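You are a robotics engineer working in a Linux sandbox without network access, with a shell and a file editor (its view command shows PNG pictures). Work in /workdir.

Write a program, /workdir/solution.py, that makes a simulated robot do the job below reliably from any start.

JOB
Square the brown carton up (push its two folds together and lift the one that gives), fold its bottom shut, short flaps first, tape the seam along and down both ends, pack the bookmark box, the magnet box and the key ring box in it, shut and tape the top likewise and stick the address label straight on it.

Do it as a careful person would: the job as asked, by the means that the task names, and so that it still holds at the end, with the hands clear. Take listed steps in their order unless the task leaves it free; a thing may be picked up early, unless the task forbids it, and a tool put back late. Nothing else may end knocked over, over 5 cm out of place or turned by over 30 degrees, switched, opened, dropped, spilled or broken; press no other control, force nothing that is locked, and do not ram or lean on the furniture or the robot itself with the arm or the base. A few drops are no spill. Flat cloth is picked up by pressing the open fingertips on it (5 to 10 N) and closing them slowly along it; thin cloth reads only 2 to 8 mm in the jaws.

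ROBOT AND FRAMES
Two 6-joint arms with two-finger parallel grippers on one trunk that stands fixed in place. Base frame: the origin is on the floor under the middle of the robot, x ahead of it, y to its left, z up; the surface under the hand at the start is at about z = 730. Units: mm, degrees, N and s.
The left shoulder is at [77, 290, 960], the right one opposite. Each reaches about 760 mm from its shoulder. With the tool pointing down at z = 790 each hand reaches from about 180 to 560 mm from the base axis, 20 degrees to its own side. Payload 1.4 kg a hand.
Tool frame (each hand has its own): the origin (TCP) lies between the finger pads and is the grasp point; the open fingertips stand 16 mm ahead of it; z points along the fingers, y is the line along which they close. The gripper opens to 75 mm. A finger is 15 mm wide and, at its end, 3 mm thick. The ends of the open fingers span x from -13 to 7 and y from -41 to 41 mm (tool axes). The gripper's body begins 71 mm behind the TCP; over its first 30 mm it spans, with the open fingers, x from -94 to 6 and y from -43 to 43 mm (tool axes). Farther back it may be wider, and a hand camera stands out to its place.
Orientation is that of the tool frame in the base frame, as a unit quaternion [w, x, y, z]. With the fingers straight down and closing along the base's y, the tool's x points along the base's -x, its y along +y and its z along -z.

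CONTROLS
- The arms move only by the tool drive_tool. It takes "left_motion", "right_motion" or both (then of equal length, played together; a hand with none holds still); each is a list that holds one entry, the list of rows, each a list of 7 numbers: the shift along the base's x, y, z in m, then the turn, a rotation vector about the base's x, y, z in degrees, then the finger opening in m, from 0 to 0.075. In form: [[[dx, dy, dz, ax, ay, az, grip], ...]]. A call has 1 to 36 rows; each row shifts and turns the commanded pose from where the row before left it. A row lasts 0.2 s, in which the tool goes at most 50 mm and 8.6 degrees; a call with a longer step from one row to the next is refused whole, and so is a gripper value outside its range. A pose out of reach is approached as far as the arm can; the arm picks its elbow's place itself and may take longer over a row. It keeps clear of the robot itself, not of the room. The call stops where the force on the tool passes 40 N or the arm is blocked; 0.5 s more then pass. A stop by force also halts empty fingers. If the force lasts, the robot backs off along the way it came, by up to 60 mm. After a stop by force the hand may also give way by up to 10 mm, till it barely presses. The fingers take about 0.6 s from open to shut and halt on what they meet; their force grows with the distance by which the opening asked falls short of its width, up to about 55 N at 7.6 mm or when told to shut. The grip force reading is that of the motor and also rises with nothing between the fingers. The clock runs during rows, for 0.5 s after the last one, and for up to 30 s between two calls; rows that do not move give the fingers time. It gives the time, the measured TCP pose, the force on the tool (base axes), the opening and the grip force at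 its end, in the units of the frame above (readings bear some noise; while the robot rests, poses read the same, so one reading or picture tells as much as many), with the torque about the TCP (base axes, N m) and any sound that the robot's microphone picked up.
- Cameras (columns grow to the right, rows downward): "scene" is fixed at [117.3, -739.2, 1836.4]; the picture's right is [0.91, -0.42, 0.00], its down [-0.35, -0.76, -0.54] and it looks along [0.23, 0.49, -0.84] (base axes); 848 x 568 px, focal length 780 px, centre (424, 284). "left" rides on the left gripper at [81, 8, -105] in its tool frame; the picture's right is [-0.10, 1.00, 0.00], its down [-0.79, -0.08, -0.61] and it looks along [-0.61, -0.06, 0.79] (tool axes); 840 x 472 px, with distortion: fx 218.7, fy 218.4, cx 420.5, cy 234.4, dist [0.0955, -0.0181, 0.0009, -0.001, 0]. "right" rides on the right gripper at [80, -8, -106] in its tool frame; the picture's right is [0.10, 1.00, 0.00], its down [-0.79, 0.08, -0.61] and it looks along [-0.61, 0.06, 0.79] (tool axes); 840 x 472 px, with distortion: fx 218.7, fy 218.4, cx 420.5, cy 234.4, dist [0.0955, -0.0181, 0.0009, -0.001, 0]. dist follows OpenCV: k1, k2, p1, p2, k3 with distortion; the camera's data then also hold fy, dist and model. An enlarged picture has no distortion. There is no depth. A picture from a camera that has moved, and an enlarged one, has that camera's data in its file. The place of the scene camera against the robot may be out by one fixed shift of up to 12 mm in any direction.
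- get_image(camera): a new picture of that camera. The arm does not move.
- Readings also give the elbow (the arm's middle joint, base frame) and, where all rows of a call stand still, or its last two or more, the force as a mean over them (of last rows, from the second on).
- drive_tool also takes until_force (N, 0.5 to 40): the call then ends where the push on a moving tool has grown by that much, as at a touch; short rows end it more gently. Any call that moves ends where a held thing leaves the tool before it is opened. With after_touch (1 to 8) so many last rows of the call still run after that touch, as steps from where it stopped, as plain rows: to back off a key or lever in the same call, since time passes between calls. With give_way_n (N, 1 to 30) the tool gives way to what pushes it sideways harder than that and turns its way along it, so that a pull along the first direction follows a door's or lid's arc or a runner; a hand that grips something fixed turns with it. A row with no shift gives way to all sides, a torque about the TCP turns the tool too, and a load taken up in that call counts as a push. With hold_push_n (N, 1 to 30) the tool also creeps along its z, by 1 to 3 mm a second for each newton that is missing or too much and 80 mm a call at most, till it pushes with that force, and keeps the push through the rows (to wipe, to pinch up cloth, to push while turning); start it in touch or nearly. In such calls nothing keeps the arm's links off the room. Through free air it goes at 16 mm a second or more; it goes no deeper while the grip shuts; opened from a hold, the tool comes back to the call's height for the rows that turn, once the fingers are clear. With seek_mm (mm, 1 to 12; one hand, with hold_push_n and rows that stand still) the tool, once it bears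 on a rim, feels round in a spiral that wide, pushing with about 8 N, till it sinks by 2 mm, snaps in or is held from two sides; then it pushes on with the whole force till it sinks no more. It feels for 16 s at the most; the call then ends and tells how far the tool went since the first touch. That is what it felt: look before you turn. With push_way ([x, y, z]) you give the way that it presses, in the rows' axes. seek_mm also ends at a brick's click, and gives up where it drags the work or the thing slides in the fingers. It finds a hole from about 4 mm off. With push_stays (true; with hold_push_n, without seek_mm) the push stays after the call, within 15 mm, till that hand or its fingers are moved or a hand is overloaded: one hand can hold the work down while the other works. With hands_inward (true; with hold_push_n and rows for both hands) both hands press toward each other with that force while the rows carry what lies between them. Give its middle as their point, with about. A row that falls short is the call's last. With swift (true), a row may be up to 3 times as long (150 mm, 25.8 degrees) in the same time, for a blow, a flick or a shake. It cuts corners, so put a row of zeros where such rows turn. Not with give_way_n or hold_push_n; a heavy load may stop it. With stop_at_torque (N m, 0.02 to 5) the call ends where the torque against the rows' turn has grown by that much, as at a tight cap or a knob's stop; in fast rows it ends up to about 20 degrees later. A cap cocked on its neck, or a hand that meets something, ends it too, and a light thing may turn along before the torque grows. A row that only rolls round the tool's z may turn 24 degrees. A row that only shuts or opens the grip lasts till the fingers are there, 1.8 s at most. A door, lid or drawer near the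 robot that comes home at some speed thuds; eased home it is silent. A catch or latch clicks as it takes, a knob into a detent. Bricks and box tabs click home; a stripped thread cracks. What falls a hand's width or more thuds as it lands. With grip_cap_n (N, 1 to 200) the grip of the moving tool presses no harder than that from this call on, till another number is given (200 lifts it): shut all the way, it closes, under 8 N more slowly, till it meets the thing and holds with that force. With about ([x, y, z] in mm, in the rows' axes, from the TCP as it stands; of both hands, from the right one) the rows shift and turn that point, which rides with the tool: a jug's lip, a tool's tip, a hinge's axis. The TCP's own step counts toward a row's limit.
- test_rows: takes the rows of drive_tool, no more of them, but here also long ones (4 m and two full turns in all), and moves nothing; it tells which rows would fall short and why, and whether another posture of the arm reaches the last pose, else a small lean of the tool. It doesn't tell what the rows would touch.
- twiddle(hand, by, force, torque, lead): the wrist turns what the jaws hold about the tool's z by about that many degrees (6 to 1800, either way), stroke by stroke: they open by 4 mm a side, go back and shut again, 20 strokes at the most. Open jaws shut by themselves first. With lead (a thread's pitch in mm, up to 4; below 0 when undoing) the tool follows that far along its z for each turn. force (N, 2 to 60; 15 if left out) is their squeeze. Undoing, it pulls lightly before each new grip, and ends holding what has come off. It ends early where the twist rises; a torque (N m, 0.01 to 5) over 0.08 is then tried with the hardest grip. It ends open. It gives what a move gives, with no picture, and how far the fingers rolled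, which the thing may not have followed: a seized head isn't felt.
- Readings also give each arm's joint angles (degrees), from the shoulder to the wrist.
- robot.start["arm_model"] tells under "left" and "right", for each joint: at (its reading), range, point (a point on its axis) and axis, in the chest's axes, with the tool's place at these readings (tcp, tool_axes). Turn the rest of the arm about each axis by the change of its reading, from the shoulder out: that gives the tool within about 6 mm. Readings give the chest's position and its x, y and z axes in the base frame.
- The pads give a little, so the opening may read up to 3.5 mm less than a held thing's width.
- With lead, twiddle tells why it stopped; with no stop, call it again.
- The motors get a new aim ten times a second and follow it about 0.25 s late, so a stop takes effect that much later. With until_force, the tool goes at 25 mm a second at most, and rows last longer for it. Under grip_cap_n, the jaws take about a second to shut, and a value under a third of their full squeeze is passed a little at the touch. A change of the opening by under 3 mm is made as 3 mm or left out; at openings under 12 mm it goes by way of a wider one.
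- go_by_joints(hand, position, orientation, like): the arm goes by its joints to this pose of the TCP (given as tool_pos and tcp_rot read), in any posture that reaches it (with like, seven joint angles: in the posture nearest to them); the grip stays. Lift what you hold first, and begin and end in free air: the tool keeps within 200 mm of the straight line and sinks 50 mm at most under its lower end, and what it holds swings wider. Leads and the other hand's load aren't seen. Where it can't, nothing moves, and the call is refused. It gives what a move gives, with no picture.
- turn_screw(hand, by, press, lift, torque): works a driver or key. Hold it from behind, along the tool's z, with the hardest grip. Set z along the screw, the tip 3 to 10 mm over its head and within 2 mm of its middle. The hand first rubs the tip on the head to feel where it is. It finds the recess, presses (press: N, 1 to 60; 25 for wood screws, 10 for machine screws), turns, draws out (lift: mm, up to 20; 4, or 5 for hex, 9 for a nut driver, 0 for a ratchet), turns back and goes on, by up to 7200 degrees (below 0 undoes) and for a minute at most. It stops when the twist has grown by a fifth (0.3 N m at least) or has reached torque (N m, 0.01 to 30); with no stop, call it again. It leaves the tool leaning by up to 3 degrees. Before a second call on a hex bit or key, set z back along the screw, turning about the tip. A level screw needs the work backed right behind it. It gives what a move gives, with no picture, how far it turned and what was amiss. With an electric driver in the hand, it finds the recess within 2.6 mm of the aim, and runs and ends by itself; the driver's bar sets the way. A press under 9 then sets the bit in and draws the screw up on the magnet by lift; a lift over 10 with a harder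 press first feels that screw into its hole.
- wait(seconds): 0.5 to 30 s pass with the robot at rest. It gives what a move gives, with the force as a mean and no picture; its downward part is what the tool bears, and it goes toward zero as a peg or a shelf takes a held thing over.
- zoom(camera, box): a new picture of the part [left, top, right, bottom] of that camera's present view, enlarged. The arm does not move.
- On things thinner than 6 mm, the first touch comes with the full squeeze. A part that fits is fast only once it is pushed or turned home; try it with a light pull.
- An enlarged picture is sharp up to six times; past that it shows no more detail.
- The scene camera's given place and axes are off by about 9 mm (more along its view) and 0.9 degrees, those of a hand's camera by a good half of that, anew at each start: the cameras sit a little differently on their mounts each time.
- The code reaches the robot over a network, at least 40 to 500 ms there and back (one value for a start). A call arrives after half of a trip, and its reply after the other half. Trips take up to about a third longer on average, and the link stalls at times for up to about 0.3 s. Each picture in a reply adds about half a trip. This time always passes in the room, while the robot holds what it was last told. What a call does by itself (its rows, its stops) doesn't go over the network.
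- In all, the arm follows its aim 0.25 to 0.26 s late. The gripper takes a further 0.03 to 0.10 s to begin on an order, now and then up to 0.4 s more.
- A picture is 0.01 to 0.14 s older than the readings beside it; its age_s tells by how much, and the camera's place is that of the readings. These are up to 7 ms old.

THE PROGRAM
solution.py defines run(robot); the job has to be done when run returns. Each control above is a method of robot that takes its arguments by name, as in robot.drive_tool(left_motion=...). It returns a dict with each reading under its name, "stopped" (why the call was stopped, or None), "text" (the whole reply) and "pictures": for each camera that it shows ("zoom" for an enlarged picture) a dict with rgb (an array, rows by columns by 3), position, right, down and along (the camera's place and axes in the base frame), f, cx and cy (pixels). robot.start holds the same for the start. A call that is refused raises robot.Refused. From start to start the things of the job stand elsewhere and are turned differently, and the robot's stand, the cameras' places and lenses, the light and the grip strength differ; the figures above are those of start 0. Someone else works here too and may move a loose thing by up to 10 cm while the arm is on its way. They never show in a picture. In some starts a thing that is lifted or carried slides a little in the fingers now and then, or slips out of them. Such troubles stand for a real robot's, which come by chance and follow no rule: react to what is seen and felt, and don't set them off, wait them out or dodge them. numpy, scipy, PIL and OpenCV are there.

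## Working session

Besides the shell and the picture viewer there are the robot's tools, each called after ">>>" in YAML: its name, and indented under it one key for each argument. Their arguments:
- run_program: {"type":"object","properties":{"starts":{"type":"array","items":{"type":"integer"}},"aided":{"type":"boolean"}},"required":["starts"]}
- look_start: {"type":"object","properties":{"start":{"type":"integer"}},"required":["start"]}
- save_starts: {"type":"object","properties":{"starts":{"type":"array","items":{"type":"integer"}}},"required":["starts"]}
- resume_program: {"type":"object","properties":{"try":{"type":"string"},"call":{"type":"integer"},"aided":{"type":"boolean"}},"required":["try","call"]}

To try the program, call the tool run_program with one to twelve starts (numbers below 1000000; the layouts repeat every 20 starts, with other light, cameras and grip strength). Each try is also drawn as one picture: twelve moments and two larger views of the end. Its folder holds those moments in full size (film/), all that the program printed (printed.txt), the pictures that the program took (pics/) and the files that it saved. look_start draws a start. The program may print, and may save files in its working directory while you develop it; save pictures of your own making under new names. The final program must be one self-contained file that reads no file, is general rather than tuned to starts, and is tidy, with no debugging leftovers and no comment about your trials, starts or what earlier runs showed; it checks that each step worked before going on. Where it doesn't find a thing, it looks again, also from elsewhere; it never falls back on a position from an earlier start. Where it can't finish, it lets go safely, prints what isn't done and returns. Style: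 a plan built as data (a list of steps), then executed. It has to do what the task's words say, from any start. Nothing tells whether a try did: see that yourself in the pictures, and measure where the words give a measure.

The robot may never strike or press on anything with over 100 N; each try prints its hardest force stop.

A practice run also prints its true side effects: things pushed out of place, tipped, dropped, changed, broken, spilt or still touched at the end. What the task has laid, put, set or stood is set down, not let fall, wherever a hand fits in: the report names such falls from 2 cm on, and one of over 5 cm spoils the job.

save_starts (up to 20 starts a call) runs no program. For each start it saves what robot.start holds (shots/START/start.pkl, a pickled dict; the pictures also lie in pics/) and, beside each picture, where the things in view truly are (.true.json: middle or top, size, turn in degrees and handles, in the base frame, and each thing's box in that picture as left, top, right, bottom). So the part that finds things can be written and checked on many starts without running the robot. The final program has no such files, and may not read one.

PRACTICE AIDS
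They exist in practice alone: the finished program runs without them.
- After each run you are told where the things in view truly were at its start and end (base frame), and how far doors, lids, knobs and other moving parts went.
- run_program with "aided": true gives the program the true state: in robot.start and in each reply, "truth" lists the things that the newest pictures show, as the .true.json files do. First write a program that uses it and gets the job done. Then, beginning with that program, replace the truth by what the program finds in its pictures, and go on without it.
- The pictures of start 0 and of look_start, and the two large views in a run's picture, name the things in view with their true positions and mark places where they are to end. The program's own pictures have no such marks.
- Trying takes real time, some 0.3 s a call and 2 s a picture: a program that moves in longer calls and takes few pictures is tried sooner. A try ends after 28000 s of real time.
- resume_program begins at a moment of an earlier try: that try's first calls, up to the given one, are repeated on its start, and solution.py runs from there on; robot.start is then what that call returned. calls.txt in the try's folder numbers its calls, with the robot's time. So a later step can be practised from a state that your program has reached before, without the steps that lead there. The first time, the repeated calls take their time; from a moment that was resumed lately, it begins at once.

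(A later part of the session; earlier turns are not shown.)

```bash
cd /workdir/fin; cat h_open.py i_fold.py z_plan.py
```

```text
# ---------------------------------------------------------------- opening the flat carton and standing it up

OPEN_SHEAR = 62  # about where a squared carton comes to rest
DRAG_FORCE = 8


def carton_ease(job, moments, places, floor):
    """The margin of some work on the carton, which meanwhile takes up these places."""
    least = job.rig.ease(moments, [CARTON], floor)
    for place in places:
        if least > floor:
            least = min(least, job.space(place, CARTON, overhang=25))
    return least


def between(a, b, count):
    """Places on the way from one place of a thing to another, which is the last."""
    return [b.placed(a.centre + (b.centre - a.centre) * share, a.yaw + wrap(b.yaw - a.yaw) * share)
            for share in np.arange(1, count + 1) / count]


def swung(shear):
    """How far the lying carton's right fold has come from where it lay flat."""
    c, s = cos_sin(shear)
    return vec(0, 160 * (1 - c), 160 * s)


def best_tilt(job, moments, floor=-math.inf, tilts=(0, 12, 24, 36), enough=20):
    """How far a hand is best tilted forward for some moments on the carton, and the margin."""
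    return best(tilts, lambda tilt, low: job.rig.ease(moments(tilt), [CARTON], max(low, floor)), enough)


def layer_hold(carton, tilt):
    """The fingertips before the open end, from where they go in to hold the lower layer down."""
    turn = rz(carton.yaw)
    return tip_at(carton.left_fold() + turn @ (-144, -125, 0), turn @ ry(-tilt) @ leaning(-90))


def hold_tilt(job, carton, floor=-math.inf):
    tilt, margin = best_tilt(job, lambda tilt: [{LEFT: layer_hold(carton, tilt).up(up)} for up in (14, 60)], floor, (27, 21, 15, 9), 6)
    return tilt, min(margin + 4, tilt - 5)


def fold_lift(carton, tilt):
    turn = rz(carton.yaw)
    return tip_at(carton.left_fold() + turn @ (-55, -392, 0), turn @ rx(22) @ leaning(0, tilt))


def lift_moments(carton, tilt):
    return [{RIGHT: fold_lift(carton, tilt).moved(shift)} for shift in ((0, 0, 12), (0, -12, 60), (0, 50, 95))]


def fold_stop(carton, tilt):
    turn = rz(carton.yaw)
    return tip_at(carton.left_fold() + turn @ (-0.4 * tilt, 10, 0), turn @ rx(-30) @ leaning(0, tilt))


def stop_moments(carton, tilt):
    return [{LEFT: fold_stop(carton, tilt).moved(shift)} for shift in ((0, 0, 0), (0, 25, 15), (0, 0, 70))]


def fold_push(carton, tilt, shear, shift=(0, 0, 0), press=0.0):
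    """The right fold between the fingertips: the upper one lies on top, the lower one pushes."""
    c, s = cos_sin(max(shear, 50))
    place = vec(0, -382 + 20 + 16.7 * c / s, 6) + swung(shear) + shift
    turn = rz(carton.yaw)
    return tip_at(carton.left_fold() + turn @ place, turn @ rx(40) @ leaning(0, tilt), 26.0, TIP + (0, 13, 0)).pushing(-press * UP)


def push_moments(carton, tilt):
    return [{RIGHT: fold_push(carton, tilt, shear, shift)} for shear, shift in ((10, (0, -16, 5)), (122, (0, 0, 0)), (OPEN_SHEAR, (0, -30, 60)))]


def opening_ease(job, carton, stand, floor):
    """The margin for opening the carton where it lies, and for raising it from there to where it is to stand."""
    tips = [layer_hold(carton, 0).point, fold_stop(carton, 0).point]
    least = min(-2 * job.things["table"].overhang(tips) - 10, job.space(carton, CARTON))
    if least > floor:
        least = min(least, hold_tilt(job, carton, floor)[1])
    for moments in (lift_moments, stop_moments, push_moments):
        if least > floor:
            least = min(least, best_tilt(job, partial(moments, carton), floor)[1])
    if least > floor:
        ways = raisings(carton.sheared(OPEN_SHEAR), stand, few=True)
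        least = min(least, best(ways, lambda way, low: raising_ease(job, way, max(low, floor)), least)[1])
    return least


def drag_tip(carton, hand, depth, tilt, inward):
    return tip_at(at_height(carton.at(0, 115 * SIDE[hand], depth), TABLE_Z + 7), leaning(-inward * SIDE[hand], tilt))


def drag(job, target):
    """Slides the flat carton over the table under two fingertips."""
    rig = job.rig

    def score(hand, touch, floor):
        moments = [{hand: drag_tip(place, hand, *touch).up(up)} for place in (job.carton, target) for up in (5, 50)]
        return rig.ease(moments, [CARTON], floor)

    def tips(place, up=0, force=0):
        return {hand: drag_tip(place, hand, *touches[hand]).up(up).pushing(-force * UP) for hand in HANDS}

    options = nearest_first(both_ways(45, 2), (15, 0, 30, 40, -12), (10, 45, 80))
    touches = {hand: choose(options, partial(score, hand), "slide the carton", enough=15) for hand in HANDS}
    job.approach(CARTON, tips(job.carton, 50))
    rig.move(tips(job.carton, 25))
    rig.settle(*HANDS)
    rig.move(tips(job.carton), tips(job.carton, 0, DRAG_FORCE), speed=6)
    rig.move(*(tips(place, 0, DRAG_FORCE) for place in slide_way(job, target) or [target]), speed=10)
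    job.carton = target
    rig.move(tips(target, 50))
    if not job.glance(CARTON, HANDS, spans={"x": 21, "y": 21}):
        job.find(CARTON, RIGHT)


def slide_way(job, target):
    """Places on a free way for the flat carton, or None."""
    tight = min(6, *(job.space(place, CARTON, overhang=90) - 2 for place in (job.carton, target)))
    for back in (0, 25, 50):
        middle = between(job.carton, target, 2)[0].varied("x", -back)
        way = between(job.carton, middle, 3) + between(middle, target, 3)
        if all(job.space(place, CARTON, overhang=90) > tight for place in way):
            return way
    return None


def lay_ready(job):
    """Slides the flat carton to where both hands can open it, unless it lies there."""
    stand = next(standing_places(job, OPEN_SHEAR))

    def score(place, floor):
        least = opening_ease(job, place, stand, max(floor, -5))
        return least if least <= max(floor, -5) or slide_way(job, place) else -5

    for _ in range(3):
        margin = opening_ease(job, job.carton, stand, -5)
        if margin > 8:
            return
        spots = nearest_first(both_ways(8, 10), both_ways(20, 5), both_ways(4, 3))
        target = choose((job.carton.placed(vec(420 + x, -170 + y, 0), yaw) for x, y, yaw in spots), score,
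                        "open the carton", enough=18, least=-2)
        if margin > max(-2, opening_ease(job, target, stand, -5) - 4):
            return
        drag(job, target)


def prise(job):
    """Loosens the flat carton's creases by lifting its right fold a little."""
    rig = job.rig
    tilts = hold_tilt(job, job.carton)[0], best_tilt(job, partial(lift_moments, job.carton))[0]

    def above(height):
        return {LEFT: layer_hold(job.carton, tilts[0]).up(height), RIGHT: fold_lift(job.carton, tilts[1]).up(height)}

    job.approach(CARTON, above(60), ["shear"])
    turn = rz(job.carton.yaw)
    rig.move(above(15))
    rig.settle(*HANDS)
    lifter = rig.feel_down(RIGHT, 30).up(2)
    rig.move({RIGHT: lifter})
    holder = rig.feel_down(LEFT, 30)
    rig.move({LEFT: holder.up(7)}, {LEFT: holder.moved(turn @ (20, 0, 7))}, speed=4)
    rig.move({LEFT: holder.moved(turn @ (20, 0, 3)).pushing(-16 * UP)}, speed=4)
    lifter = lifter.moved(turn @ (-2, 18, 0))
    rig.move({RIGHT: lifter}, speed=3)
    rig.move(*({RIGHT: lifter.moved(turn @ (swung(shear) + (-4, 5, 0)))} for shear in range(5, 36, 5)), speed=6)
    rig.move(*({RIGHT: lifter.moved(turn @ (swung(shear) + (-4, 0, 0)))} for shear in range(30, 9, -5)),
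             {RIGHT: lifter.moved(turn @ (0, -20, 15))}, {RIGHT: lifter.moved(turn @ (0, -30, 60))}, speed=8)
    rig.move({LEFT: holder.moved(turn @ (20, 0, 7))}, {LEFT: holder.moved(turn @ (-5, 0, 7))}, {LEFT: holder.up(60)}, speed=8)
    job.carton = job.carton.sheared(10)


def push_folds(job):
    """Pushes the two folds together, lifting the right one, and bends the carton past square."""
    rig = job.rig
    stop_tilt, tilt = (best_tilt(job, partial(moments, job.carton))[0] for moments in (stop_moments, push_moments))
    job.approach(CARTON, {LEFT: fold_stop(job.carton, stop_tilt).up(70),
                          RIGHT: fold_push(job.carton, tilt, job.carton.shear, (0, -16, 60))}, ["shear"])
    carton = job.carton
    fold = partial(fold_push, carton, tilt)
    rig.move({LEFT: fold_stop(carton, stop_tilt).up(15), RIGHT: fold(carton.shear, (0, -16, 14))})
    rig.settle(*HANDS)
    stop = rig.feel_down(LEFT, 30)
    rig.move({LEFT: stop.pushing(-3 * UP), RIGHT: fold(carton.shear, (0, -16, 2))}, speed=5)
    for shear in np.linspace(carton.shear, 88, 7):
        rig.move({RIGHT: fold(shear, (0, np.interp(shear, (10, 30, 88), (12, 14, 5)), 2))}, speed=8, loose=True)
    unloaded = rig[RIGHT].read("contact_force")[2]
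    rig.move({RIGHT: fold(88, (0, 5, 0), 11)}, speed=5, loose=True)
    if rig[RIGHT].read("contact_force")[2] > unloaded + 5:
        rig.move({LEFT: stop.moved((0, 12, 5))}, speed=4)
        rig.move({LEFT: stop.moved((0, 25, 15))}, {LEFT: stop.moved((0, 25, 100))}, {LEFT: stop.moved((-20, 120, 170))})
        for shear, press in ((100, 10), (111, 8), (122, 6), (105, 8), (88, 9), (75, 8)):
            rig.move({RIGHT: fold(shear, (0, 5, 0), press)}, speed=8, loose=True)
    rig.move({RIGHT: fold(OPEN_SHEAR, (0, 0, 0), 4)}, {RIGHT: fold(OPEN_SHEAR - 10, (0, -10, 15))}, speed=8, loose=True)
    rig.move({RIGHT: fold(OPEN_SHEAR, (0, -30, 60)), LEFT: rig[LEFT].aim.up(40)}, loose=True)
    job.carton = carton.sheared(OPEN_SHEAR)


def square_up(job):
    if job.carton.shear < 40:
        lay_ready(job)
        if job.carton.shear < 8:
            prise(job)
        push_folds(job)
    job.find(CARTON, LEFT, spans={"shear": 66, "y": 14})
    if job.carton.shear < 40:
        raise Trouble("the carton has not opened")


# -- raising it by its upper flap

RAISING = ((0, 0, 0), (10, 0, 2), (20, 0, 5), (30, 0, 10), (45, 0, 22), (60, 0.2, 30), (75, 0.6, 30), (90, 1, 20))


def standing_places(job, shear):
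    """Free places for the carton to be raised to, from where both hands can take it."""
    upright = Carton(vec(0, 0, 0), np.eye(3), shear).resting()
    for x, y in nearest_first(both_ways(20, 5), both_ways(30, 3)):
        place = upright.placed(vec(380 + x, -90 + y, 0), 35)
        if carton_ease(job, [over_shorts(place), short_pinch(place)], [place], 15) > 15:
            yield place
    raise Trouble("there is no room to stand the carton")


def raising(carton, stand, along, skew, dip, side):
    """The places of a carton that is raised onto its far end, each with the aim of the hand on its upper flap."""
    start = carton.on_flap("far", 0, 48, along)
    pin = (start - carton.centre) @ carton.rotation
    end, way = stand.at(*pin), []
    for tilt, share, lift in RAISING:
        turn = rz(carton.yaw + wrap(stand.yaw - carton.yaw, -60 * (side < 0)) * share)
        place = replace(carton, rotation=turn @ ry(tilt - 90)).resting()
        point = at_height(start + (end - start) * tilt / 90, place.at(*pin)[2] + lift)
        way.append((replace(place, centre=point - place.rotation @ pin),
                    Aim(point, turn @ ry(max(tilt, dip)) @ sideways(skew, 0, side), 0.0)))
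    return way


def raisings(carton, stand, few=False):
    pinches = itertools.product(*(((20, 35), (30, 60), (-30, -60)) if few else ((20, 28, 35, 45), (30, 60, 0), (-45, -30, -65, -15))))
    return (raising(carton, stand, along, skew, dip, 1) for dip, along, skew in pinches)


def before_flap(aim):
    return aim.back(65).up(10).gripping(62.0)


def off_flap(place, aim):
    turn = rz(place.yaw)
    return Aim(aim.tcp + 37 * UP, turn @ ry(-15) @ turn.T @ aim.rotation, 40.0)


def raising_ease(job, way, floor, hand=LEFT):
    (lying, first), last = way[0], way[-1]
    moments = [{hand: before_flap(first)}, {hand: first.gripping(50.0), "at": lying}, {hand: off_flap(*last)}]
    return carton_ease(job, moments + [{hand: aim} for _, aim in way[1:]], [place for place, _ in way[3::2]], floor)


def raise_carton(job, hand, ways):
    """Stands the lying carton on its far end; ways gives the options for a carton."""
    rig = job.rig

    def chosen():
        return choose(ways(job.carton), lambda way, floor: raising_ease(job, way, floor, hand), "stand the carton up", enough=14)

    job.park(OTHER[hand])
    job.approach(CARTON, {hand: before_flap(chosen()[0][1])}, ["shear", "far"])
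    places, aims = zip(*chosen())
    rig.move({hand: aims[0].back(55).gripping(62.0)})
    rig.settle(hand)
    rig.move({hand: aims[0].gripping(62.0)}, {hand: aims[0].gripping(45.0)}, speed=15)
    rig.grip([hand], 0.0, 7)
    rig.move(*({hand: aim} for aim in aims[1:4]), speed=9)
    rig.move(*({hand: aim} for aim in aims[4:]), speed=15, grip_cap_n=30)
    rig.move({hand: aims[-1].up(-18)}, speed=4)
    job.carton = places[-1].resting()
    rig.grip([hand], 40.0)
    rig.move({hand: off_flap(places[-1], aims[-1])}, loose=True)


def stand_up(job):
    """Stands the carton on its top flaps, so that its bottom is up."""
    if job.carton.rotation[2, 2] < 0.5:
        stands = list(itertools.islice(standing_places(job, job.carton.shear), 4))
        raise_carton(job, LEFT, lambda carton: (way for stand in stands for way in raisings(carton, stand)))
    job.find(CARTON, RIGHT, SIDES, {"x": 21, "y": 21, "yaw": 12, "shear": 12})


# ---------------------------------------------------------------- folding the flaps

def short_pinch(carton, lift=0.0, grip=0.0):
    """Both hands on the short flaps of the upright carton."""
    return {hand: Aim(carton.on_flap(hand, 0, 58, 10 * SIDE[hand]) + lift * UP, leaning(carton.yaw + carton.shear - 90, 25), grip)
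            for hand in HANDS}


def over_shorts(carton):
    return {hand: replace(aim.back(50), rotation=ry(-12) @ aim.rotation) for hand, aim in short_pinch(carton, 15, 75.0).items()}


def short_push(carton, angle, lift, up=0):
    """The fingertips of both hands on the outside of the short flaps."""
    return {hand: tip_at(carton.on_flap(hand, angle, 60, -8 * SIDE[hand], lift) + up * UP,
                         rz(carton.yaw - 12 * (hand == RIGHT)) @ ry(-18) @ leaning(-90 * SIDE[hand], 30), 36.0) for hand in HANDS}


def bent(carton, shear):
    """The carton at another shear, turned so that both hands have an easy reach."""
    return replace(carton, shear=shear).placed(carton.centre, carton.yaw - 0.6 * (shear - 90))


def folding_ease(job, carton, floor):
    moments = [over_shorts(carton), short_pinch(carton), short_push(carton, 0, 40, 45), short_push(carton, 0, 40), short_push(carton, SHORT_PEAK, 3)]
    if carton.under < 45:
        moments.append(short_pinch(bent(carton, 130), 8))
    return carton_ease(job, moments, [carton], floor)


def folding_place(job):
    square = replace(job.carton, shear=90.0)
    spots = nearest_first(both_ways(20, 3), both_ways(25, 3), both_ways(8, 1))
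    return choose((square.placed(vec(380 + x, -80 + y, 0), yaw) for x, y, yaw in spots),
                  lambda place, floor: folding_ease(job, place, floor), "fold the short flaps", enough=20)


def carry(job, target, peak=None):
    """Takes the upright carton to the target by its short flaps, on the way bending it to a peak shear."""
    rig = job.rig
    job.approach(CARTON, over_shorts(job.carton), ["shear", *SIDES])
    rig.settle(*HANDS)
    rig.move(short_pinch(job.carton, 0, 75.0), speed=15)
    rig.grip(HANDS, 0.0)
    way = [job.carton, *between(job.carton, target, 2)]
    if peak:
        way += [bent(target, shear) for shear in (90 + (peak - 90) * share for share in (0.5, 1, 0.5))] + [target]
    rig.move(*(short_pinch(place, 8) for place in way), speed=15)
    rig.move(short_pinch(target), speed=5)
    job.carton = target
    rig.grip(HANDS, 70.0)
    rig.move(over_shorts(target), loose=True)
    if not job.glance(CARTON, HANDS, SIDES, {"shear": 18}):
        job.find(CARTON, LEFT, SIDES, {"shear": 30})


def set_square(job):
    """Sets the upright carton before the robot, bending it until it stays square."""
    peak = 130
    for _ in range(3):
        carry(job, folding_place(job), peak)
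        if abs(job.carton.shear - 90) < 5:
            return
        peak = min(145, peak + 90 - job.carton.shear) if job.carton.shear < 90 else 180 - job.carton.shear - 10
    raise Trouble("the carton does not stay square")


SHORT_PEAK = 137


def fold_shorts(job):
    """Folds both short flaps in, so far that they stay nearly flat."""
    rig = job.rig
    job.approach(CARTON, short_push(job.carton, 0, 40, 45), ["shear", *SIDES])
    carton = job.carton
    rig.settle(*HANDS)
    rig.move(short_push(carton, 0, 40), short_push(carton, 0, 20))
    rig.move(*(short_push(carton, angle, 3) for angle in np.linspace(10, SHORT_PEAK, 12)), speed=8, loose=True)
    rig.move(short_push(carton, 90, 5), short_push(carton, 70, 5), short_push(carton, 70, 5, 75), speed=10, loose=True)
    job.carton = carton.folded(left=72, right=72)
    if not job.glance(CARTON, HANDS, ["shear", *SIDES]):
        job.find(CARTON, LEFT, ["shear", "far", "near"], {"left": 72, "right": 72})
    if min(map(job.carton.flap, HANDS)) < 55:
        raise Trouble("the short flaps have not stayed in")


# ---------------------------------------------------------------- the plan

Step = namedtuple("Step", "words action arguments", defaults=((),))
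PLAN = [
    Step("find the things", survey),
    Step("set the boxes aside", clear_boxes),
    Step("lay the tape gun ready", ready_gun),
    Step("square the carton up", square_up),
    Step("stand it bottom up", stand_up),
    Step("set it square", set_square),
    Step("fold the bottom's short flaps", fold_shorts),
]
TRIES = 4


def back_off(job):
    """Lets go of the carton and takes the hands away from it."""
    rig = job.rig
    for hand in HANDS:
        arm = rig[hand]
        if arm.cargo is not None or norm(arm.aim.tcp - PARK[hand].tcp) < 20:
            continue
        here = arm.here().gripping(max(arm.gap(), min(arm.gap() + 25, 75.0) * (arm.read("finger_force") > 4)))
        ways = [[here, here.back(back), here.back(back).up(up)] for back in (50, 25, 0) for up in (50, 20, 0)]
        way, margin = best(ways, lambda aims, floor: min(arm.solve(aim)[1] for aim in aims[1:]), 0)
        try:
            rig.move(*({hand: aim} for aim in way), speed=12, loose=True)
        except Trouble as trouble:
            print(f"Backing off: {trouble}.")


def attempt(job, step):
    """Tries a step a few times, and tells whether it was done."""
    tries = TRIES
    while tries > 0:
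        try:
            step.action(job, *step.arguments)
            return True
        except Moved as news:
            print(f"About to {step.words}: {news}.")
            tries -= 0.25
        except (Trouble, job.rig.robot.Refused) as trouble:
            print(f"Trying to {step.words}: {trouble}.")
            tries -= 1
            back_off(job)
    return False


def run(robot):
    job = Job(robot)
    for number, step in enumerate(PLAN):
        if not attempt(job, step):
            print("Not done: " + "; ".join(step.words for step in PLAN[number:]) + ".")
            return
    print("The carton is packed, taped shut and labelled.")
```

```bash
cd /workdir/dev; ./G 077_start3 | cut -c1-190 | grep -n -i -E "==|magnet|PRINT" | head -30; ls ../runs/078_start3 ../runs/078_start3/pics | head -40; cat hook.py
```

```text
36:PRINT Trying to square the carton up: the carton can't be found.
39:== 3 FAILED call 174 cpu 13
40:PRINT Not done: square the carton up; stand it bottom up; set it square; fold the bottom's short flaps.
../runs/078_start3:
calls.txt
film
film.png
fit002.pkl
fit004.pkl
fit006.pkl
fit008.pkl
log.txt
pics
printed.txt
solution.py
views.pkl

../runs/078_start3/pics:
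146_right.json
146_right.png
150_left.json
150_left.png
151_right.json
151_right.png
159_left.json
159_left.png
160_right.json
160_right.png
164_left.json
164_left.png
165_right.json
165_right.png
182_left.json
182_left.png
183_right.json
183_right.png


# ======================= DEV HOOKS =======================
import pickle, time, base64, zlib, traceback, copy, builtins, sys, types
np.set_printoptions(precision=1, suppress=True, linewidth=200)
_log = open('log.txt', 'w')
def log(*a): builtins.print(*a, file=_log, flush=True)
class Spy:
    def __init__(s, rb):
        s.rb, s.start, s.Refused, s.n, s.truth, s.r, s.pics = rb, rb.start, rb.Refused, 0, {}, rb.start, 0
        s.note(rb.start)
    def note(s, r):
        for t in r.get('truth', []): s.truth[t['name'].replace('brown carton ', '')] = t
    def __getattr__(s, name):
        def call(**k):
            r = getattr(s.rb, name)(**k); s.n += 1; s.note(r)
            if name in ('get_image', 'zoom'): s.pics += 1; return r
            s.r = r
            extra = [l.split(';')[0][:110] for l in r['text'].split('\n') if l and not l.startswith(('left_', 'right_', 'time_s', 'chest', 'left joints', 'right joints'))]
            f = sys._getframe(1); names = []
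            while f:
                if f.f_code.co_name not in ('send', '<lambda>', 'run', '<module>', 'follow') and 'solution' in f.f_code.co_filename: names.append(f'{f.f_code.co_name}:{f.f_lineno}' if f.f_code.co_name not in ('move', 'travel', 'grip', 'settle', 'feel_down') else f.f_code.co_name[0])
                f = f.f_back
            hs = [h for h in HANDS if h + '_motion' in k]
            def true(h):
                q = vec(*r[h + '_joint angles'])[[0, 1, 3, 4, 5, 6]]; p, R = RIG[0][h].pose(q + RIG[0][h].model.error(q)); return p + R @ TIP
            def lag(h):
                if norm(r[h + '_contact_force']) < 7: return ''
                return ' d' + str(np.round(RIG[0][h].sent[0] + 1000 * np.sum(k[h + '_motion'][0], 0)[:3] - r[h + '_tool_pos']).astype(int).tolist())
            log(f'#{s.n}', '/'.join([n for n in names if len(n) > 1][:1] + [n for n in names if len(n) == 1][-1:]), *[f'{h[0].upper()}{true(h).round().astype(int).tolist()} F{np.round(r[h + "_contact_force"]).astype(int).tolist()} g{r[h + "_finger_gap"]:.0f}{lag(h)}'.replace(', ', ',') for h in hs], s.state(), *(['>>'] + extra if extra else []))
            return r
        return call
    def state(s):
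        T = s.truth; f = lambda n: (f'{T[n]["now"]:.0f}' if n in T else '?')
        o = (f'c{np.round(s.carton()[0]).astype(int).tolist()}'.replace(', ', ',') + ' w' + f('left wall') if 'left wall' in T else '') + ''.join(' ' + e[0] + ':' + ','.join(f(f'{a} {e} flap') for a in ('left', 'right', 'front', 'back')) for e in ('bottom', 'top') if 'left wall' in T)
        o = o.replace('-0,', '0,').replace('-0 ', '0 ')
        if o == getattr(s, 'last', None): return ''
        s.last = o; return o
    def carton(s):
        T = s.truth
        if 'right wall' in T: return ((vec(*T['left wall']['centre']) + T['right wall']['centre']) / 2,)
        return (vec(*T['left wall']['centre']),)
RIG = []; SPY = []; _views = open('views.pkl', 'wb')
_rig_init, _view_init = Rig.__init__, View.__init__
def _ri(self, robot): _rig_init(self, robot); RIG[:] = [self]
def _vi(self, rig, hand):
    _view_init(self, rig, hand); self.number = SPY[0].pics
    pickle.dump(dict({k: v for k, v in self.__dict__.items() if k not in ('rgb', 'free_range')}, truth=dict(SPY[0].truth), call=SPY[0].n), _views); _views.flush()
Rig.__init__, View.__init__ = _ri, _vi
class Pk(pickle.Pickler):
    def persistent_id(s, o):
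        if isinstance(o, Spy): return 'robot'
        if isinstance(o, View): return 'view'
        if o is _Job: return 'class _Job'
        if isinstance(o, type) and globals().get(o.__name__) is o and o.__module__ not in ('builtins', 'numpy'): return 'class ' + o.__name__
class Un(pickle.Unpickler):
    def persistent_load(s, i): return SPY[0] if i == 'robot' else None if i == 'view' else globals()[i[6:]]
def dump(o, name):
    with open(name, 'wb') as f: Pk(f).dump(o)
def undump(b):
    import io
    return Un(io.BytesIO(b)).load()
def spy(robot): SPY[:] = [Spy(robot)]; return SPY[0]
_accept = Job.accept
def truth_error(name, thing, T):
    try:
        if name == CARTON:
            W = np.array([T[n + ' wall']['centre'] for n in ('left', 'right', 'back') if n + ' wall' in T], float)
            M = np.array([thing.at(*thing.wall(s)[0]) for s in SIDES]); E = M[cdist(W, M).argmin(1)] - W
            return f'err{E.mean(0).round().astype(int).tolist()}~{np.abs(E - E.mean(0)).max():.0f} sh{thing.shear:.0f} fl{np.round(thing.flaps).astype(int).tolist()}'
        t = T[{GUN: 'teal tape gun', FEEDER: 'address label'}.get(name, name)]
        return f'err{(thing.centre - t["centre"]).round().astype(int).tolist()} {wrap(thing.yaw - t["yaw"], 0, 90):.1f}'
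    except Exception as e: return '?'
def _acc(self, name, fit):
    ok = _accept(self, name, fit); t = fit.thing
    log(f'  see {name.split()[0]} p{SPY[0].pics} m{fit.match:.2f}/{fit.seen} {t.centre.round().astype(int).tolist()} y{t.yaw:.0f} {truth_error(name, t, SPY[0].truth)}'.replace(', ', ','), '' if ok else 'REJECTED')
    if not globals().get('DRY'): dump(dict(name=name, fit=fit, things=self.things, pics=SPY[0].pics, models={h: self.rig[h].model for h in HANDS}), f'fit{SPY[0].pics:03d}.pkl') if SPY[0].pics > 25 or RESUME else None
    return ok
Job.accept = _acc
RESUME = globals().get('RESUME'); STOP = globals().get('STOP', 999); TRIES = globals().get('DEV_TRIES', TRIES)
def print(*a): builtins.print(*a); log('PRINT', *a)
_attempt, _run, _Job = attempt, run, Job
def attempt(job, step):
    k = [id(s) for s in PLAN].index(id(step)); first = RESUME[0] if RESUME else 0
    if k < first or k > STOP: return True
    t = time.process_time(); log(f'== {k} {step.words}')
    try: ok = _attempt(job, step)
    except Exception: log(traceback.format_exc()[-900:]); raise
    log(f'== {k} {"done" if ok else "FAILED"} call {SPY[0].n + (RESUME[2] if RESUME else 0)} cpu {time.process_time() - t:.0f}')
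    if ok: dump(job, f'state{k + 1:02d}_{SPY[0].n + (RESUME[2] if RESUME else 0)}.pkl')
    return ok
def run(robot):
    global Job
    robot = spy(robot)
    if RESUME:
        job = undump(zlib.decompress(base64.b64decode(RESUME[1]))); RIG[:] = [job.rig]; Job = lambda robot: job
        if globals().get('PATCH'): PATCH(job)
    _run(robot)
```

```bash
cd /workdir/fin; cat g_clear.py; sed -n 1,60p e_find.py
```

```text
# ---------------------------------------------------------------- picking things up and making room

WORK_EDGES = (70, 45, 20)  # the carton is worked on to the right of one of these y, the first if possible
GUN_EDGE = -520  # the tape gun waits to the right of this y
GRASP_Z = TABLE_Z + 22
Grasp = namedtuple("Grasp", "tilt offset flip lean")
Grasp.__doc__ = "How a box is taken across its width: the tool's tilt and place along it, its heading, its lean across it."
BOX_GRASPS = [Grasp(*values, lean) for lean in (0, 12, -12) for values in nearest_first(both_ways(10, 4), (0, 15, -15), (0, 180))]


def box_aim(box, grasp):
    """The open hand round a box."""
    height = GRASP_Z - 0.1 * abs(grasp.tilt) + 0.45 * abs(grasp.lean)
    rotation = box.rotation @ rx(grasp.lean) @ leaning(grasp.flip, grasp.tilt)
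    return Aim(at_height(box.at(grasp.offset, 0, 0), height), rotation, min(75.0, box.size[1] + 18 + 0.5 * abs(grasp.lean)))


def grasp_ease(job, hand, name, box, grasp, floor):
    aim = box_aim(box, grasp)
    return job.rig.ease([{hand: aim}, {hand: aim.up(60)}], [name], floor)


def pick_box(job, hand, name, grasp):
    rig = job.rig
    job.approach(name, {hand: box_aim(job.things[name], grasp).up(60).gripping(75.0)})
    box = job.things[name]
    aim = box_aim(box, grasp)
    rig.move({hand: aim.up(38)})
    rig.settle(hand)
    if rig.move({hand: aim}, speed=5, touch=7):
        rig.move({hand: aim.up(60)})
        job.find(name, hand)
        raise Trouble(f"the fingers met something beside the {name}")
    rig.settle(hand)
    rig.grip([hand], 0.0, 14)
    if abs(rig[hand].gap() - box.size[1] + 2) > 5:
        rig.grip([hand], aim.grip)
        rig.move({hand: aim.up(60)})
        raise Trouble(f"the {name} is not between the fingers")
    del job.things[name]
    rig[hand].cargo = box.seen_from(box_aim(box, grasp._replace(lean=0)).up(0.45 * abs(grasp.lean)))
    rig.move({hand: rig[hand].aim.up(55)}, speed=12)


def set_down(job, hand, name, target, opening):
    """Lowers what the hand holds onto the target's place and lets go of it."""
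    rig, arm = job.rig, job.rig[hand]
    aim = arm.cargo.aim_for(target)
    rig.move({hand: aim.up(14)}, speed=12)
    arm.correct(0.85, UP)
    rig.move({hand: aim.up(6)}, speed=4)
    rig.move({hand: aim}, speed=3, grip_cap_n=14)
    job.things[name], arm.cargo = target, None
    rig.grip([hand], opening)


def move_box(job, hand, name, target, grasp):
    rig = job.rig
    job.park(OTHER[hand])
    pick_box(job, hand, name, grasp)
    there = box_aim(target, grasp._replace(lean=0))
    rig.travel({hand: there.up(55).gripping(0.0)}, speed=30)
    set_down(job, hand, name, target, there.grip)
    rig.move({hand: there.up(60)}, {hand: there.up(60).gripping(75.0)})
    if not job.glance(name, [hand]):
        job.find(name, hand)


def best_move(job, hand, name, targets, enough=12):
    """The first of the targets that a box can be moved to with ease: the target and grasp, and the margin."""
    grasps = ((grasp, grasp_ease(job, hand, name, job.things[name], grasp, 2)) for grasp in BOX_GRASPS)
    grasps = list(itertools.islice(((grasp, margin) for grasp, margin in grasps if margin > 2), 30))

    def score(option, floor):
        target, (grasp, margin) = option
        return margin if margin <= floor else min(margin, grasp_ease(job, hand, name, target, grasp._replace(lean=0), floor))

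    option, margin = best(itertools.product(targets, grasps), score, min(enough, max([0] + [m for _, m in grasps])))
    return option and (option[0], option[1][0]), margin


def box_places(job, name, edge):
    """Free places for a box left of the work, the most out of the way first."""
    box, table = job.things[name], job.things["table"]
    solids, places = job.rig.solids("table", name), []
    for x, y, yaw in itertools.product(range(30, 400, 15), range(20, 220, 12), (0, 90, 30, -30)):
        place = box.placed(table.at(x, -y, 0), yaw)
        jaws = np.array([place.at(k, side * (box.size[1] / 2 + 14), 0) for k in (-15, 15) for side in (1, -1)])
        if (place.outline[:, 1].min() > edge + 8 and table.overhang(place.outline) < 45 and place.centre[0] > 215
                and gaps(place.outline, solids).min() > 19 and gaps(jaws, solids).min() > 10):
            places.append((y + 0.15 * x + 0.2 * abs(yaw) + 3 * max(0, table.overhang(place.outline) - 12), place))
    places = [place for _, place in sorted(places, key=lambda entry: entry[0])][:60]
    return [place.placed(place.centre, place.yaw + flip) for place in places for flip in (0, 180)]


def staging(job, names, edge):
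    """Moves that get these boxes out of the way one after the other, or None."""
    before, moves = dict(job.things), []
    for name in names:
        move, margin = best_move(job, LEFT, name, box_places(job, name, edge))
        if margin < 2:
            break
        moves.append((name, *move))
        job.things[name] = move[0]
    job.things.update(before)
    return moves if len(moves) == len(names) else None


def clearing(job):
    """The moves that leave the most room for the carton."""
    for edge in WORK_EDGES:
        in_the_way = {name for name in BOXES if job.things[name].outline[:, 1].min() < edge - 5}
        for order in (order for count in range(4) for order in itertools.permutations(BOXES, count)):
            moves = staging(job, order, edge) if in_the_way <= set(order) else None
            if moves is not None:
                return moves
    raise Trouble("there is no room to set the boxes aside")


def clear_boxes(job):
    """Sets the boxes that lie in the way of the carton aside, to the left."""
    for name, target, grasp in clearing(job):
        move_box(job, LEFT, name, target, grasp)


# -- the tape gun

def gun_aim(gun, along, tool):
    return Aim(gun.at(along, -17, 0), gun.rotation @ tool, 60.0)


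def carrying_grasp(gun, along=-60, tilt=10):
    return gun_aim(gun, along, leaning(0, tilt))


def working_grasp(gun, tilt=18):
    return gun_aim(gun, -38, leaning(0, tilt, 180))


def gun_moments(aim):
    return [{RIGHT: aim}, {RIGHT: aim.up(90)}]


def pick_gun(job, grasp):
    rig = job.rig
    job.find(GUN, RIGHT)
    job.approach(GUN, {RIGHT: grasp(job.things[GUN]).up(90).gripping(75.0)})
    aim = grasp(job.things[GUN])
    rig.move({RIGHT: aim.up(45)})
    rig.settle(RIGHT)
    if rig.move({RIGHT: aim}, speed=5, touch=7):
        rig.move({RIGHT: aim.up(90)})
        raise Trouble("the fingers met something beside the tape gun's handle")
    rig.settle(RIGHT)
    rig.grip([RIGHT], 0.0)
    if not 17 < rig[RIGHT].gap() < 26:
        rig.grip([RIGHT], aim.grip)
        rig.move({RIGHT: aim.up(90)})
        raise Trouble("the tape gun's handle is not between the fingers")
    job.take(RIGHT, GUN)


def shift_gun(job, target):
    """Carries the gun, just off the table, to another place."""
    rig, gun = job.rig, job.things[GUN]
    grasp = choose(itertools.product((-60, -85, -110), (0, 10, 20, 30, 38, -10)), lambda grasp, floor: rig.ease(
        [moment for place in (gun, target) for moment in gun_moments(carrying_grasp(place, *grasp))], [GUN], floor),
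        "move the tape gun", enough=12)
    pick_gun(job, lambda place: carrying_grasp(place, *grasp))
    cargo, lifted = rig[RIGHT].cargo, rig[RIGHT].aim.up(18)
    job.gun_home = job.gun_home or cargo.carried(rig[RIGHT].here())
    rig.move({RIGHT: lifted}, {RIGHT: cargo.aim_for(target).up(18)}, speed=10, turn=4)
    set_down(job, RIGHT, GUN, target, 60.0)
    rig.move({RIGHT: rig[RIGHT].aim.up(90)})
    job.find(GUN, RIGHT)
    if displacement(job.things[GUN], target) > 25:
        raise Trouble("the tape gun is not where it was to be set down")


def ready_gun(job):
    """Lays the gun out of the carton's way, turned so that it can be taken for taping."""
    gun = job.things[GUN]

    def score(place, floor):
        moments = gun_moments(carrying_grasp(place)) + gun_moments(working_grasp(place))
        return min(job.rig.ease(moments, [GUN], floor), job.space(place, GUN, overhang=70),
                   GUN_EDGE + 25 - place.outline[:, 1].max())

    spots = itertools.product(range(280, 480, 20), range(-700, -520, 20), (35, 45, 55))
    places = sorted((gun.placed(vec(x, y, 0), yaw) for x, y, yaw in spots), key=lambda place: displacement(gun, place))
    job.park(LEFT)
    shift_gun(job, choose(places, score, "lay the tape gun ready"))


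def return_gun(job):
    job.park(LEFT)
    shift_gun(job, job.things[GUN].placed(job.gun_home.centre, job.gun_home.yaw))


# ---------------------------------------------------------------- finding things in views

Fit = namedtuple("Fit", "thing match seen")
Fit.__doc__ = "A fitted thing, the share of its visible edges that the views bear out, and their length (mm)."


def edge_samples(thing, spacing=None):
    """For points along the thing's sharp edges: which edge each lies on, and how far along it."""
    edges = np.array(thing.edges())
    counts = np.maximum(1, np.round(np.linalg.norm(edges[:, 1] - edges[:, 0], axis=1) / (spacing or thing.spacing)))
    counts = counts.astype(int) * thing.sharp()
    return np.repeat(np.arange(len(edges)), counts), np.concatenate([(np.arange(n) + 0.5) / max(n, 1) for n in counts])


def edge_points(thing, samples):
    edges = np.array(thing.edges())[samples[0]] @ thing.rotation.T + thing.centre
    return edges[:, 0] + (edges[:, 1] - edges[:, 0]) * samples[1][:, None], unit(edges[:, 1] - edges[:, 0])


def hidden(eye, points, blocks):
    """Which points lie behind one of the blocks."""
    if not blocks:
        return np.zeros(len(points), bool)
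    solids = stacked(blocks)
    start = (eye - solids.centre)[:, None] @ solids.rotation
    way = unit(points - eye) @ solids.rotation + 1e-9
    half = np.maximum(solids.half - 1.5, 0.1)[:, None]
    a, b = (-half - start) / way, (half - start) / way
    entry, leave = np.minimum(a, b).max(-1), np.maximum(a, b).min(-1)
    return ((entry < leave) & (entry > 0) & (entry < np.linalg.norm(points - eye, axis=1) - 2.5)).any(0)


def in_picture(view, points, tangents):
    """Pixels of edge points, the edges' normals there, and pixels per mm along them."""
    pixels = view.pixels(points)
    along = view.pixels(points + tangents) - pixels + 1e-9
    return pixels, unit(along)[:, ::-1] * (1, -1), np.linalg.norm(along, axis=1)


def rough_fits(thing, views, others, spans, keep=4):
    """Tries all poses and shapes within the spans, coarsely. Gives the best few that differ."""
    def steps(name, step):
        return step * np.arange(-(spans.get(name, 0) // step), spans.get(name, 0) // step + 1)

    size = np.linalg.norm(np.reshape(thing.edges(), (-1, 3)), axis=1).max()
    shifts = np.array([(x, y, 0) for x in steps("x", 7) for y in steps("y", 7)], "f4")
    names = [name for name in spans if name not in ("x", "y")]
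    results = []
    for amounts in itertools.product(*(steps(name, min(6, 600 / size) if name == "yaw" else 6) for name in names)):
        shape = thing
        for name, amount in zip(names, amounts):
            shape = shape.varied(name, amount)
        points, tangents = edge_points(shape, edge_samples(shape, 1.6 * shape.spacing))
        screens, score = shape.screens(), np.zeros(len(shifts))
        for view in views:
            plain = ~hidden(view.centre, points, screens + (others if len(shifts) < 200 else []))
            normals = in_picture(view, points[plain], tangents[plain])[1]
            directions = np.round(np.degrees(np.arctan2(normals[:, 1], normals[:, 0])) / 22.5).astype(int) % 8
```

```bash
cd /workdir/dev; ./G 078_start3 | head -16 | cut -c1-200; cat ../runs/078_start3/printed.txt | tail -20 | cut -c1-250; python3 - <<'E'
import sys; sys.path.insert(0,'.')
from off import *
import glob
for f in sorted(glob.glob('../runs/077_start3/state*')): print(f)
j=undump(open(sorted(glob.glob('../runs/077_start3/state03*'))[0],'rb').read())
for n,t in j.things.items(): print(n,t.centre.round(),round(t.yaw))
E
```

```text
#13 approach:1540/t L[265,-141,790] F[-1,3,0] g0 
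#14 approach:1540/t L[268,-143,790] F[0,2,1] g0 
#15 approach:1540/t R[356,-412,790] F[-1,1,0] g0 
  see carton p6 m0.80/2912 [411,-209,737] y-0 err[8,-1,1]~2 sh3 fl[0,0,0,0] 
#18 prise:1959/m L[268,-143,745] F[0,2,0] g0 R[353,-412,745] F[-1,-1,1] g0 
#19 prise:1960/s R[354,-410,745] F[0,-1,1] g0 
#20 prise:1961/f R[354,-410,730] F[1,-1,2] g0  >> stopped in row 6 (right hand): the force on the tool changed by as much as was asked
#21 prise:1962/m R[355,-410,731] F[2,-1,1] g0 
#22 prise:1963/f L[269,-144,730] F[-1,2,2] g0  >> stopped in row 7 (left hand): the force on the tool changed by as much as was asked
#23 prise:1964/m L[289,-143,738] F[0,3,0] g0 c[408,-209,736] w2 b:0,0,0,0 t:0,0,0,0
#24 prise:1965/m L[284,-141,728] F[-3,-1,21] g0 d[-14,0,-22] 
#25 prise:1967/m R[355,-405,730] F[1,-7,7] g0 d[-1,14,2] 
#26 prise:1968/m R[354,-372,816] F[0,-4,-4] g0 c[408,-195,778] w33 b:0,-2,0,4 t:0,0,0,0
#27 prise:1969/m R[352,-422,789] F[1,0,-1] g0 c[408,-207,746] w9 b:0,0,0,1 t:0,0,0,0
#28 prise:1971/m L[269,-144,788] F[0,-1,-1] g0 
#29 approach:1540/t L[405,-7,797] F[1,-1,-1] g0 
Trying to square the carton up: left hand out of reach, approached as far as the arm can: row 20 (row 20: the arm is stretched.
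Not done: square the carton up; stand it bottom up; set it square; fold the bottom's short flaps.Traceback (most recent call last):
  File "<stdin>", line 5, in <module>
IndexError: list index out of range
```

View /workdir/runs/078_start3/film.png

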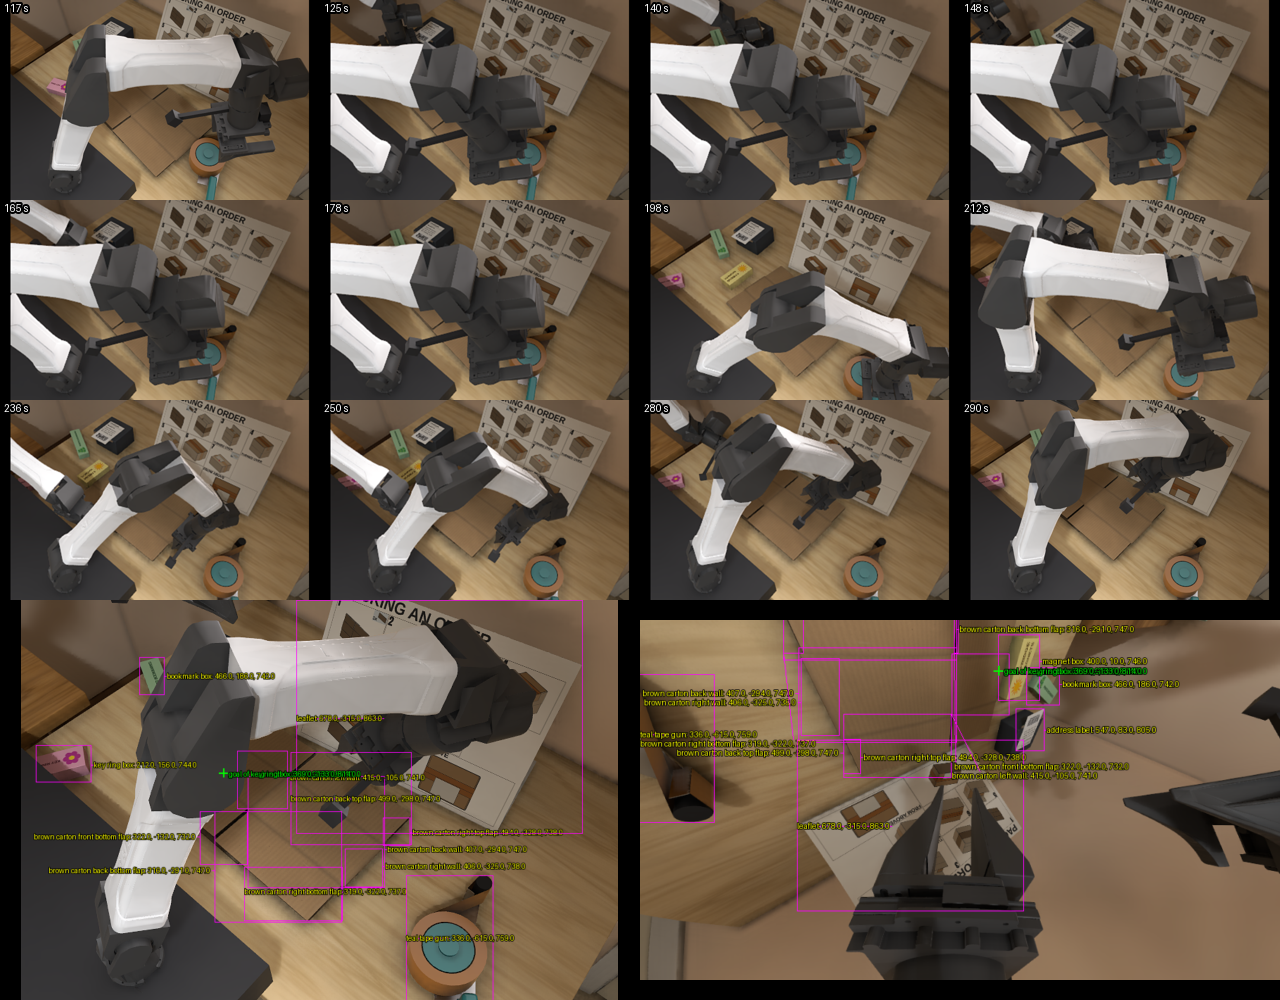

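```bash
cd /workdir/dev; ls ../runs/07[3-8]_start3/state* ; cat bld; python3 - <<'E'
import sys; sys.path.insert(0,'.')
from off import *
import glob
for f in sorted(glob.glob('../runs/07[3-8]_start3/state0[23]*')):
    j=undump(open(f,'rb').read()); print(f)
    for n,t in j.things.items():
        if 'box' in n: print('  ',n,t.centre.round(),round(t.yaw))
E
for r in 075 076 077; do grep -h -i "see magnet" ../runs/${r}_start3/log.txt; done; ./G 077_start3 | cut -c1-170 | sed -n 8,38p
```

```text
../runs/076_start3/state02_102.pkl
../runs/077_start3/state02_99.pkl
../runs/077_start3/state03_119.pkl
#!/usr/bin/env python3
"""bld final | bld [from=RUN:STEP] [stop=STEP] [tries=N] [dev files]"""
import sys,glob,zlib,base64,os,py_compile
src=''.join(open(f).read() for f in sorted(glob.glob('/workdir/fin/[a-z]_*.py'))); o=dict(a.split('=') for a in sys.argv[1:] if '=' in a)
if sys.argv[1:]!=['final']:
    src+='\n\n'
    if 'from' in o:
        r,k=o['from'].split(':'); d=glob.glob(f'/workdir/runs/{r}' if '_' in r else f'/workdir/runs/{r}*')[0]; f=glob.glob(f'{d}/state{int(k):02d}_*.pkl')[0]; call=int(f[:-4].split('_')[-1])
        src+=f'RESUME=({int(k)},{base64.b64encode(zlib.compress(open(f,"rb").read()))!r},{call})\n'; print('resume',os.path.basename(d),call)
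    if 'stop' in o: src+=f'STOP={o["stop"]}\n'
    if 'tries' in o: src+=f'DEV_TRIES={o["tries"]}\n'
    for f in ['hook.py']+[a for a in sys.argv[1:] if '=' not in a]: src+=open('/workdir/dev/'+f).read()
open('/workdir/solution.py','w').write(src); py_compile.compile('/workdir/solution.py',doraise=True)
  see magnet p3 m1.00/492 [401,-10,746] y-2 err[10,-2,0] -0.0 
  see magnet p4 m1.00/492 [295,233,746] y-1 err[11,-1,0] 0.3 
  see magnet p3 m1.00/492 [401,-10,746] y-2 err[10,-2,0] -0.0 
  see magnet p4 m1.00/492 [297,232,746] y-0 err[11,-1,0] -0.4 
#86 prise:1972/m L[266,-142,786] F[-1,0,-2] g0 c[407,-206,746] w9 b:0,0,0,1 t:0,0,0,0
#87 approach:1540/t L[402,-7,801] F[1,-2,0] g0 
#88 approach:1540/t R[409,-409,807] F[-1,1,1] g18 
#89 approach:1540/t R[412,-408,810] F[-2,1,1] g18 
  see carton p17 m0.90/2064 [414,-209,747] y-2 err[7,-3,2]~3 sh10 fl[0,0,0,0] 
#92 push_folds:1983/m L[410,-9,747] F[-1,0,1] g0 R[410,-409,753] F[-1,0,0] g18 
#93 push_folds:1984/s L[412,-11,744] F[-2,1,2] g0 R[408,-409,750] F[-2,1,0] g18 
#94 push_folds:1984/s R[410,-409,749] F[0,0,1] g18 
#95 push_folds:1985/f L[412,-11,731] F[0,0,2] g0  >> stopped in row 5 (left hand): the force on the tool changed by as much as was asked
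#96 push_folds:1986/m L[411,-11,730] F[-1,2,8] g0 
#97 push_folds:1987/m R[418,-228,877] F[2,-1,0] g18 c[414,-110,816] w95 b:0,0,1,1 t:0,0,0,0
#98 push_folds:1988/m R[419,-229,874] F[-1,-1,1] g18 c[415,-110,815] w95 b:0,0,1,1 t:0,0,0,0
#99 push_folds:1989/m L[393,110,899] F[1,0,-1] g0 c[396,-64,835] w53 b:0,0,1,1 t:1,0,1,0
#100 push_folds:1990/m R[418,-229,885] F[-2,1,1] g18 c[378,-3,820] w39 b:0,0,1,1 t:1,0,1,0
#101 push_folds:1992/m R[417,-289,946] F[-2,1,-2] g18 c[378,-3,820] w39 b:0,0,2,1 t:1,0,1,0
#102 view_from:1489/t L[353,-141,973] F[-1,2,-1] g75 
  see carton p18 m0.37/832 [407,-167,813] y-4 err[35,-31,-23]~128 sh85 fl[0,0,0,0] REJECTED
  see carton p18 m0.46/1312 [347,-241,804] y0 err[-32,-105,-32]~128 sh62 fl[0,0,0,0] REJECTED
#104 view_from:1489/t L[423,-41,987] F[2,-1,0] g75 
#105 view_from:1489/t L[424,-42,990] F[-2,0,-2] g75 
  see carton p19 m0.45/2016 [423,-158,812] y-0 err[44,-22,-24]~128 sh79 fl[0,0,0,0] REJECTED
  see carton p19 m0.41/2864 [327,-241,804] y0 err[-52,-105,-32]~128 sh62 fl[0,0,0,0] REJECTED
#107 view_from:1489/t L[330,-155,979] F[-1,3,-1] g75 
  see carton p20 m0.33/3536 [424,-153,813] y-0 err[46,-17,-23]~128 sh83 fl[0,0,0,0] REJECTED
  see carton p20 m0.36/4544 [387,-241,804] y-2 err[13,-106,-32]~128 sh62 fl[0,0,0,0] REJECTED
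#109 view_from:1489/t L[363,-101,1015] F[0,-2,0] g75 
  see carton p21 m0.30/5472 [421,-184,808] y-4 err[49,-48,-28]~128 sh68 fl[0,0,0,0] REJECTED
  see carton p21 m0.33/6144 [381,-243,804] y-2 err[7,-107,-32]~128 sh62 fl[0,0,0,0] REJECTED
PRINT Trying to square the carton up: the carton can't be found.
#111 back_off:2198/m L[354,-82,1061] F[-1,1,-1] g75 
#112 back_off:2198/m R[408,-320,1002] F[-1,1,-1] g18 
```

```bash
cd /workdir/dev; cat off.py; python3 - <<'E'
import sys; sys.path.insert(0,'.')
from off import *
import glob
for f in sorted(glob.glob('../runs/07[3-8]_start3/state0[23]*')):
    j=undump(open(f,'rb').read()); print(f, type(j))
    for n,t in j.things.items():
        print('  ',n,t.centre.round(),round(t.yaw))
E
cat ../runs/077_start3/calls.txt | sed -n '88,102p' | cut -c1-150; cat ../runs/078_start3/calls.txt | sed -n '88,102p' | cut -c1-150
```

```text
"""offline access to the final modules and to recorded runs"""
import sys,os,glob,types,json,pickle
os.makedirs('/tmp/off',exist_ok=True); os.chdir('/tmp/off')
_src=''.join(open(f).read() for f in sorted(glob.glob('/workdir/fin/[a-z]_*.py')))+open('/workdir/dev/hook.py').read()
mod=types.ModuleType('solution'); sys.modules['solution']=mod; exec(compile(_src,'/tmp/off/solution.py','exec'),mod.__dict__); open('/tmp/off/solution.py','w').write(_src)
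globals().update({k:v for k,v in mod.__dict__.items() if not k.startswith('__')})
mod.Fixed=namedtuple('Fixed','solids'); mod.SPY[:]=[None]; mod._log=sys.stdout
def rundir(r): return sorted(glob.glob(f'/workdir/runs/{r}' if '_' in r else f'/workdir/runs/{r}*'))[0] if r else sorted(glob.glob('/workdir/runs/*'),key=os.path.getmtime)[-1]
def obj(r,name): return undump(open(glob.glob(f'{rundir(r)}/{name}*')[0],'rb').read())
def metas(r):
    f=open(rundir(r)+'/views.pkl','rb'); o=[]
    while True:
        try: o.append(pickle.load(f))
        except EOFError: return o
def views_of(r,rig=None,pick=None):
    fs=[f for f in sorted(glob.glob(rundir(r)+'/pics/*.png'),key=lambda f:int(os.path.basename(f).split('_')[0])) if not os.path.basename(f).startswith('000')]
    M=metas(r); o=[]; fs=fs[len(fs)-M[-1]['number']:] if len(fs)>M[-1]['number'] and False else fs
    for k,m in enumerate(M):
        if pick is not None and k not in pick and k-len(M) not in pick: continue
        v=View.__new__(View); v.__dict__.update(m); v.file=fs[m['number']-1]; assert v.hand in v.file,(v.file,v.hand); v.rgb=cv2.imread(v.file)[...,::-1].copy()
        if rig: v.place(rig)
        o.append(v)
    return o
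def save(im,n='a'): cv2.imwrite(f'/workdir/w/{n}.png',np.ascontiguousarray(im[...,::-1]))
def tile(ims,cols):
    ims=list(ims)+[np.zeros_like(ims[0])]*(-len(ims)%cols); return np.vstack([np.hstack(ims[i:i+cols]) for i in range(0,len(ims),cols)])
def true_things(s):
    T={}
    for f in glob.glob(f'/workdir/shots/{s%20}/pics/*.true.json'):
        for t in json.load(open(f))['things']: T[t['name']]=t
    return T
88 159.1 s drive_tool
89 159.8 s drive_tool
90 160.6 s drive_tool
91 162.6 s drive_tool
92 164.2 s drive_tool
93 166.6 s drive_tool
94 167.9 s drive_tool
95 168.7 s drive_tool
96 170.1 s drive_tool
97 170.9 s drive_tool
98 172.3 s drive_tool
99 172.3 s get_image
100 175.9 s drive_tool
101 177.5 s drive_tool
102 177.6 s get_image
88 160.1 s drive_tool
89 160.8 s drive_tool
90 161.6 s drive_tool
91 163.8 s drive_tool
92 165.4 s drive_tool
93 167.8 s drive_tool
94 169.1 s drive_tool
95 169.9 s drive_tool
96 171.3 s drive_tool
97 172.1 s drive_tool
98 173.8 s drive_tool
99 173.9 s get_image
100 177.5 s drive_tool
101 179.1 s drive_tool
102 179.2 s get_image
```

```bash
cd /workdir/dev; ./bld from=072_start3:1 tries=1
```

```text
resume 072_start3 62
```

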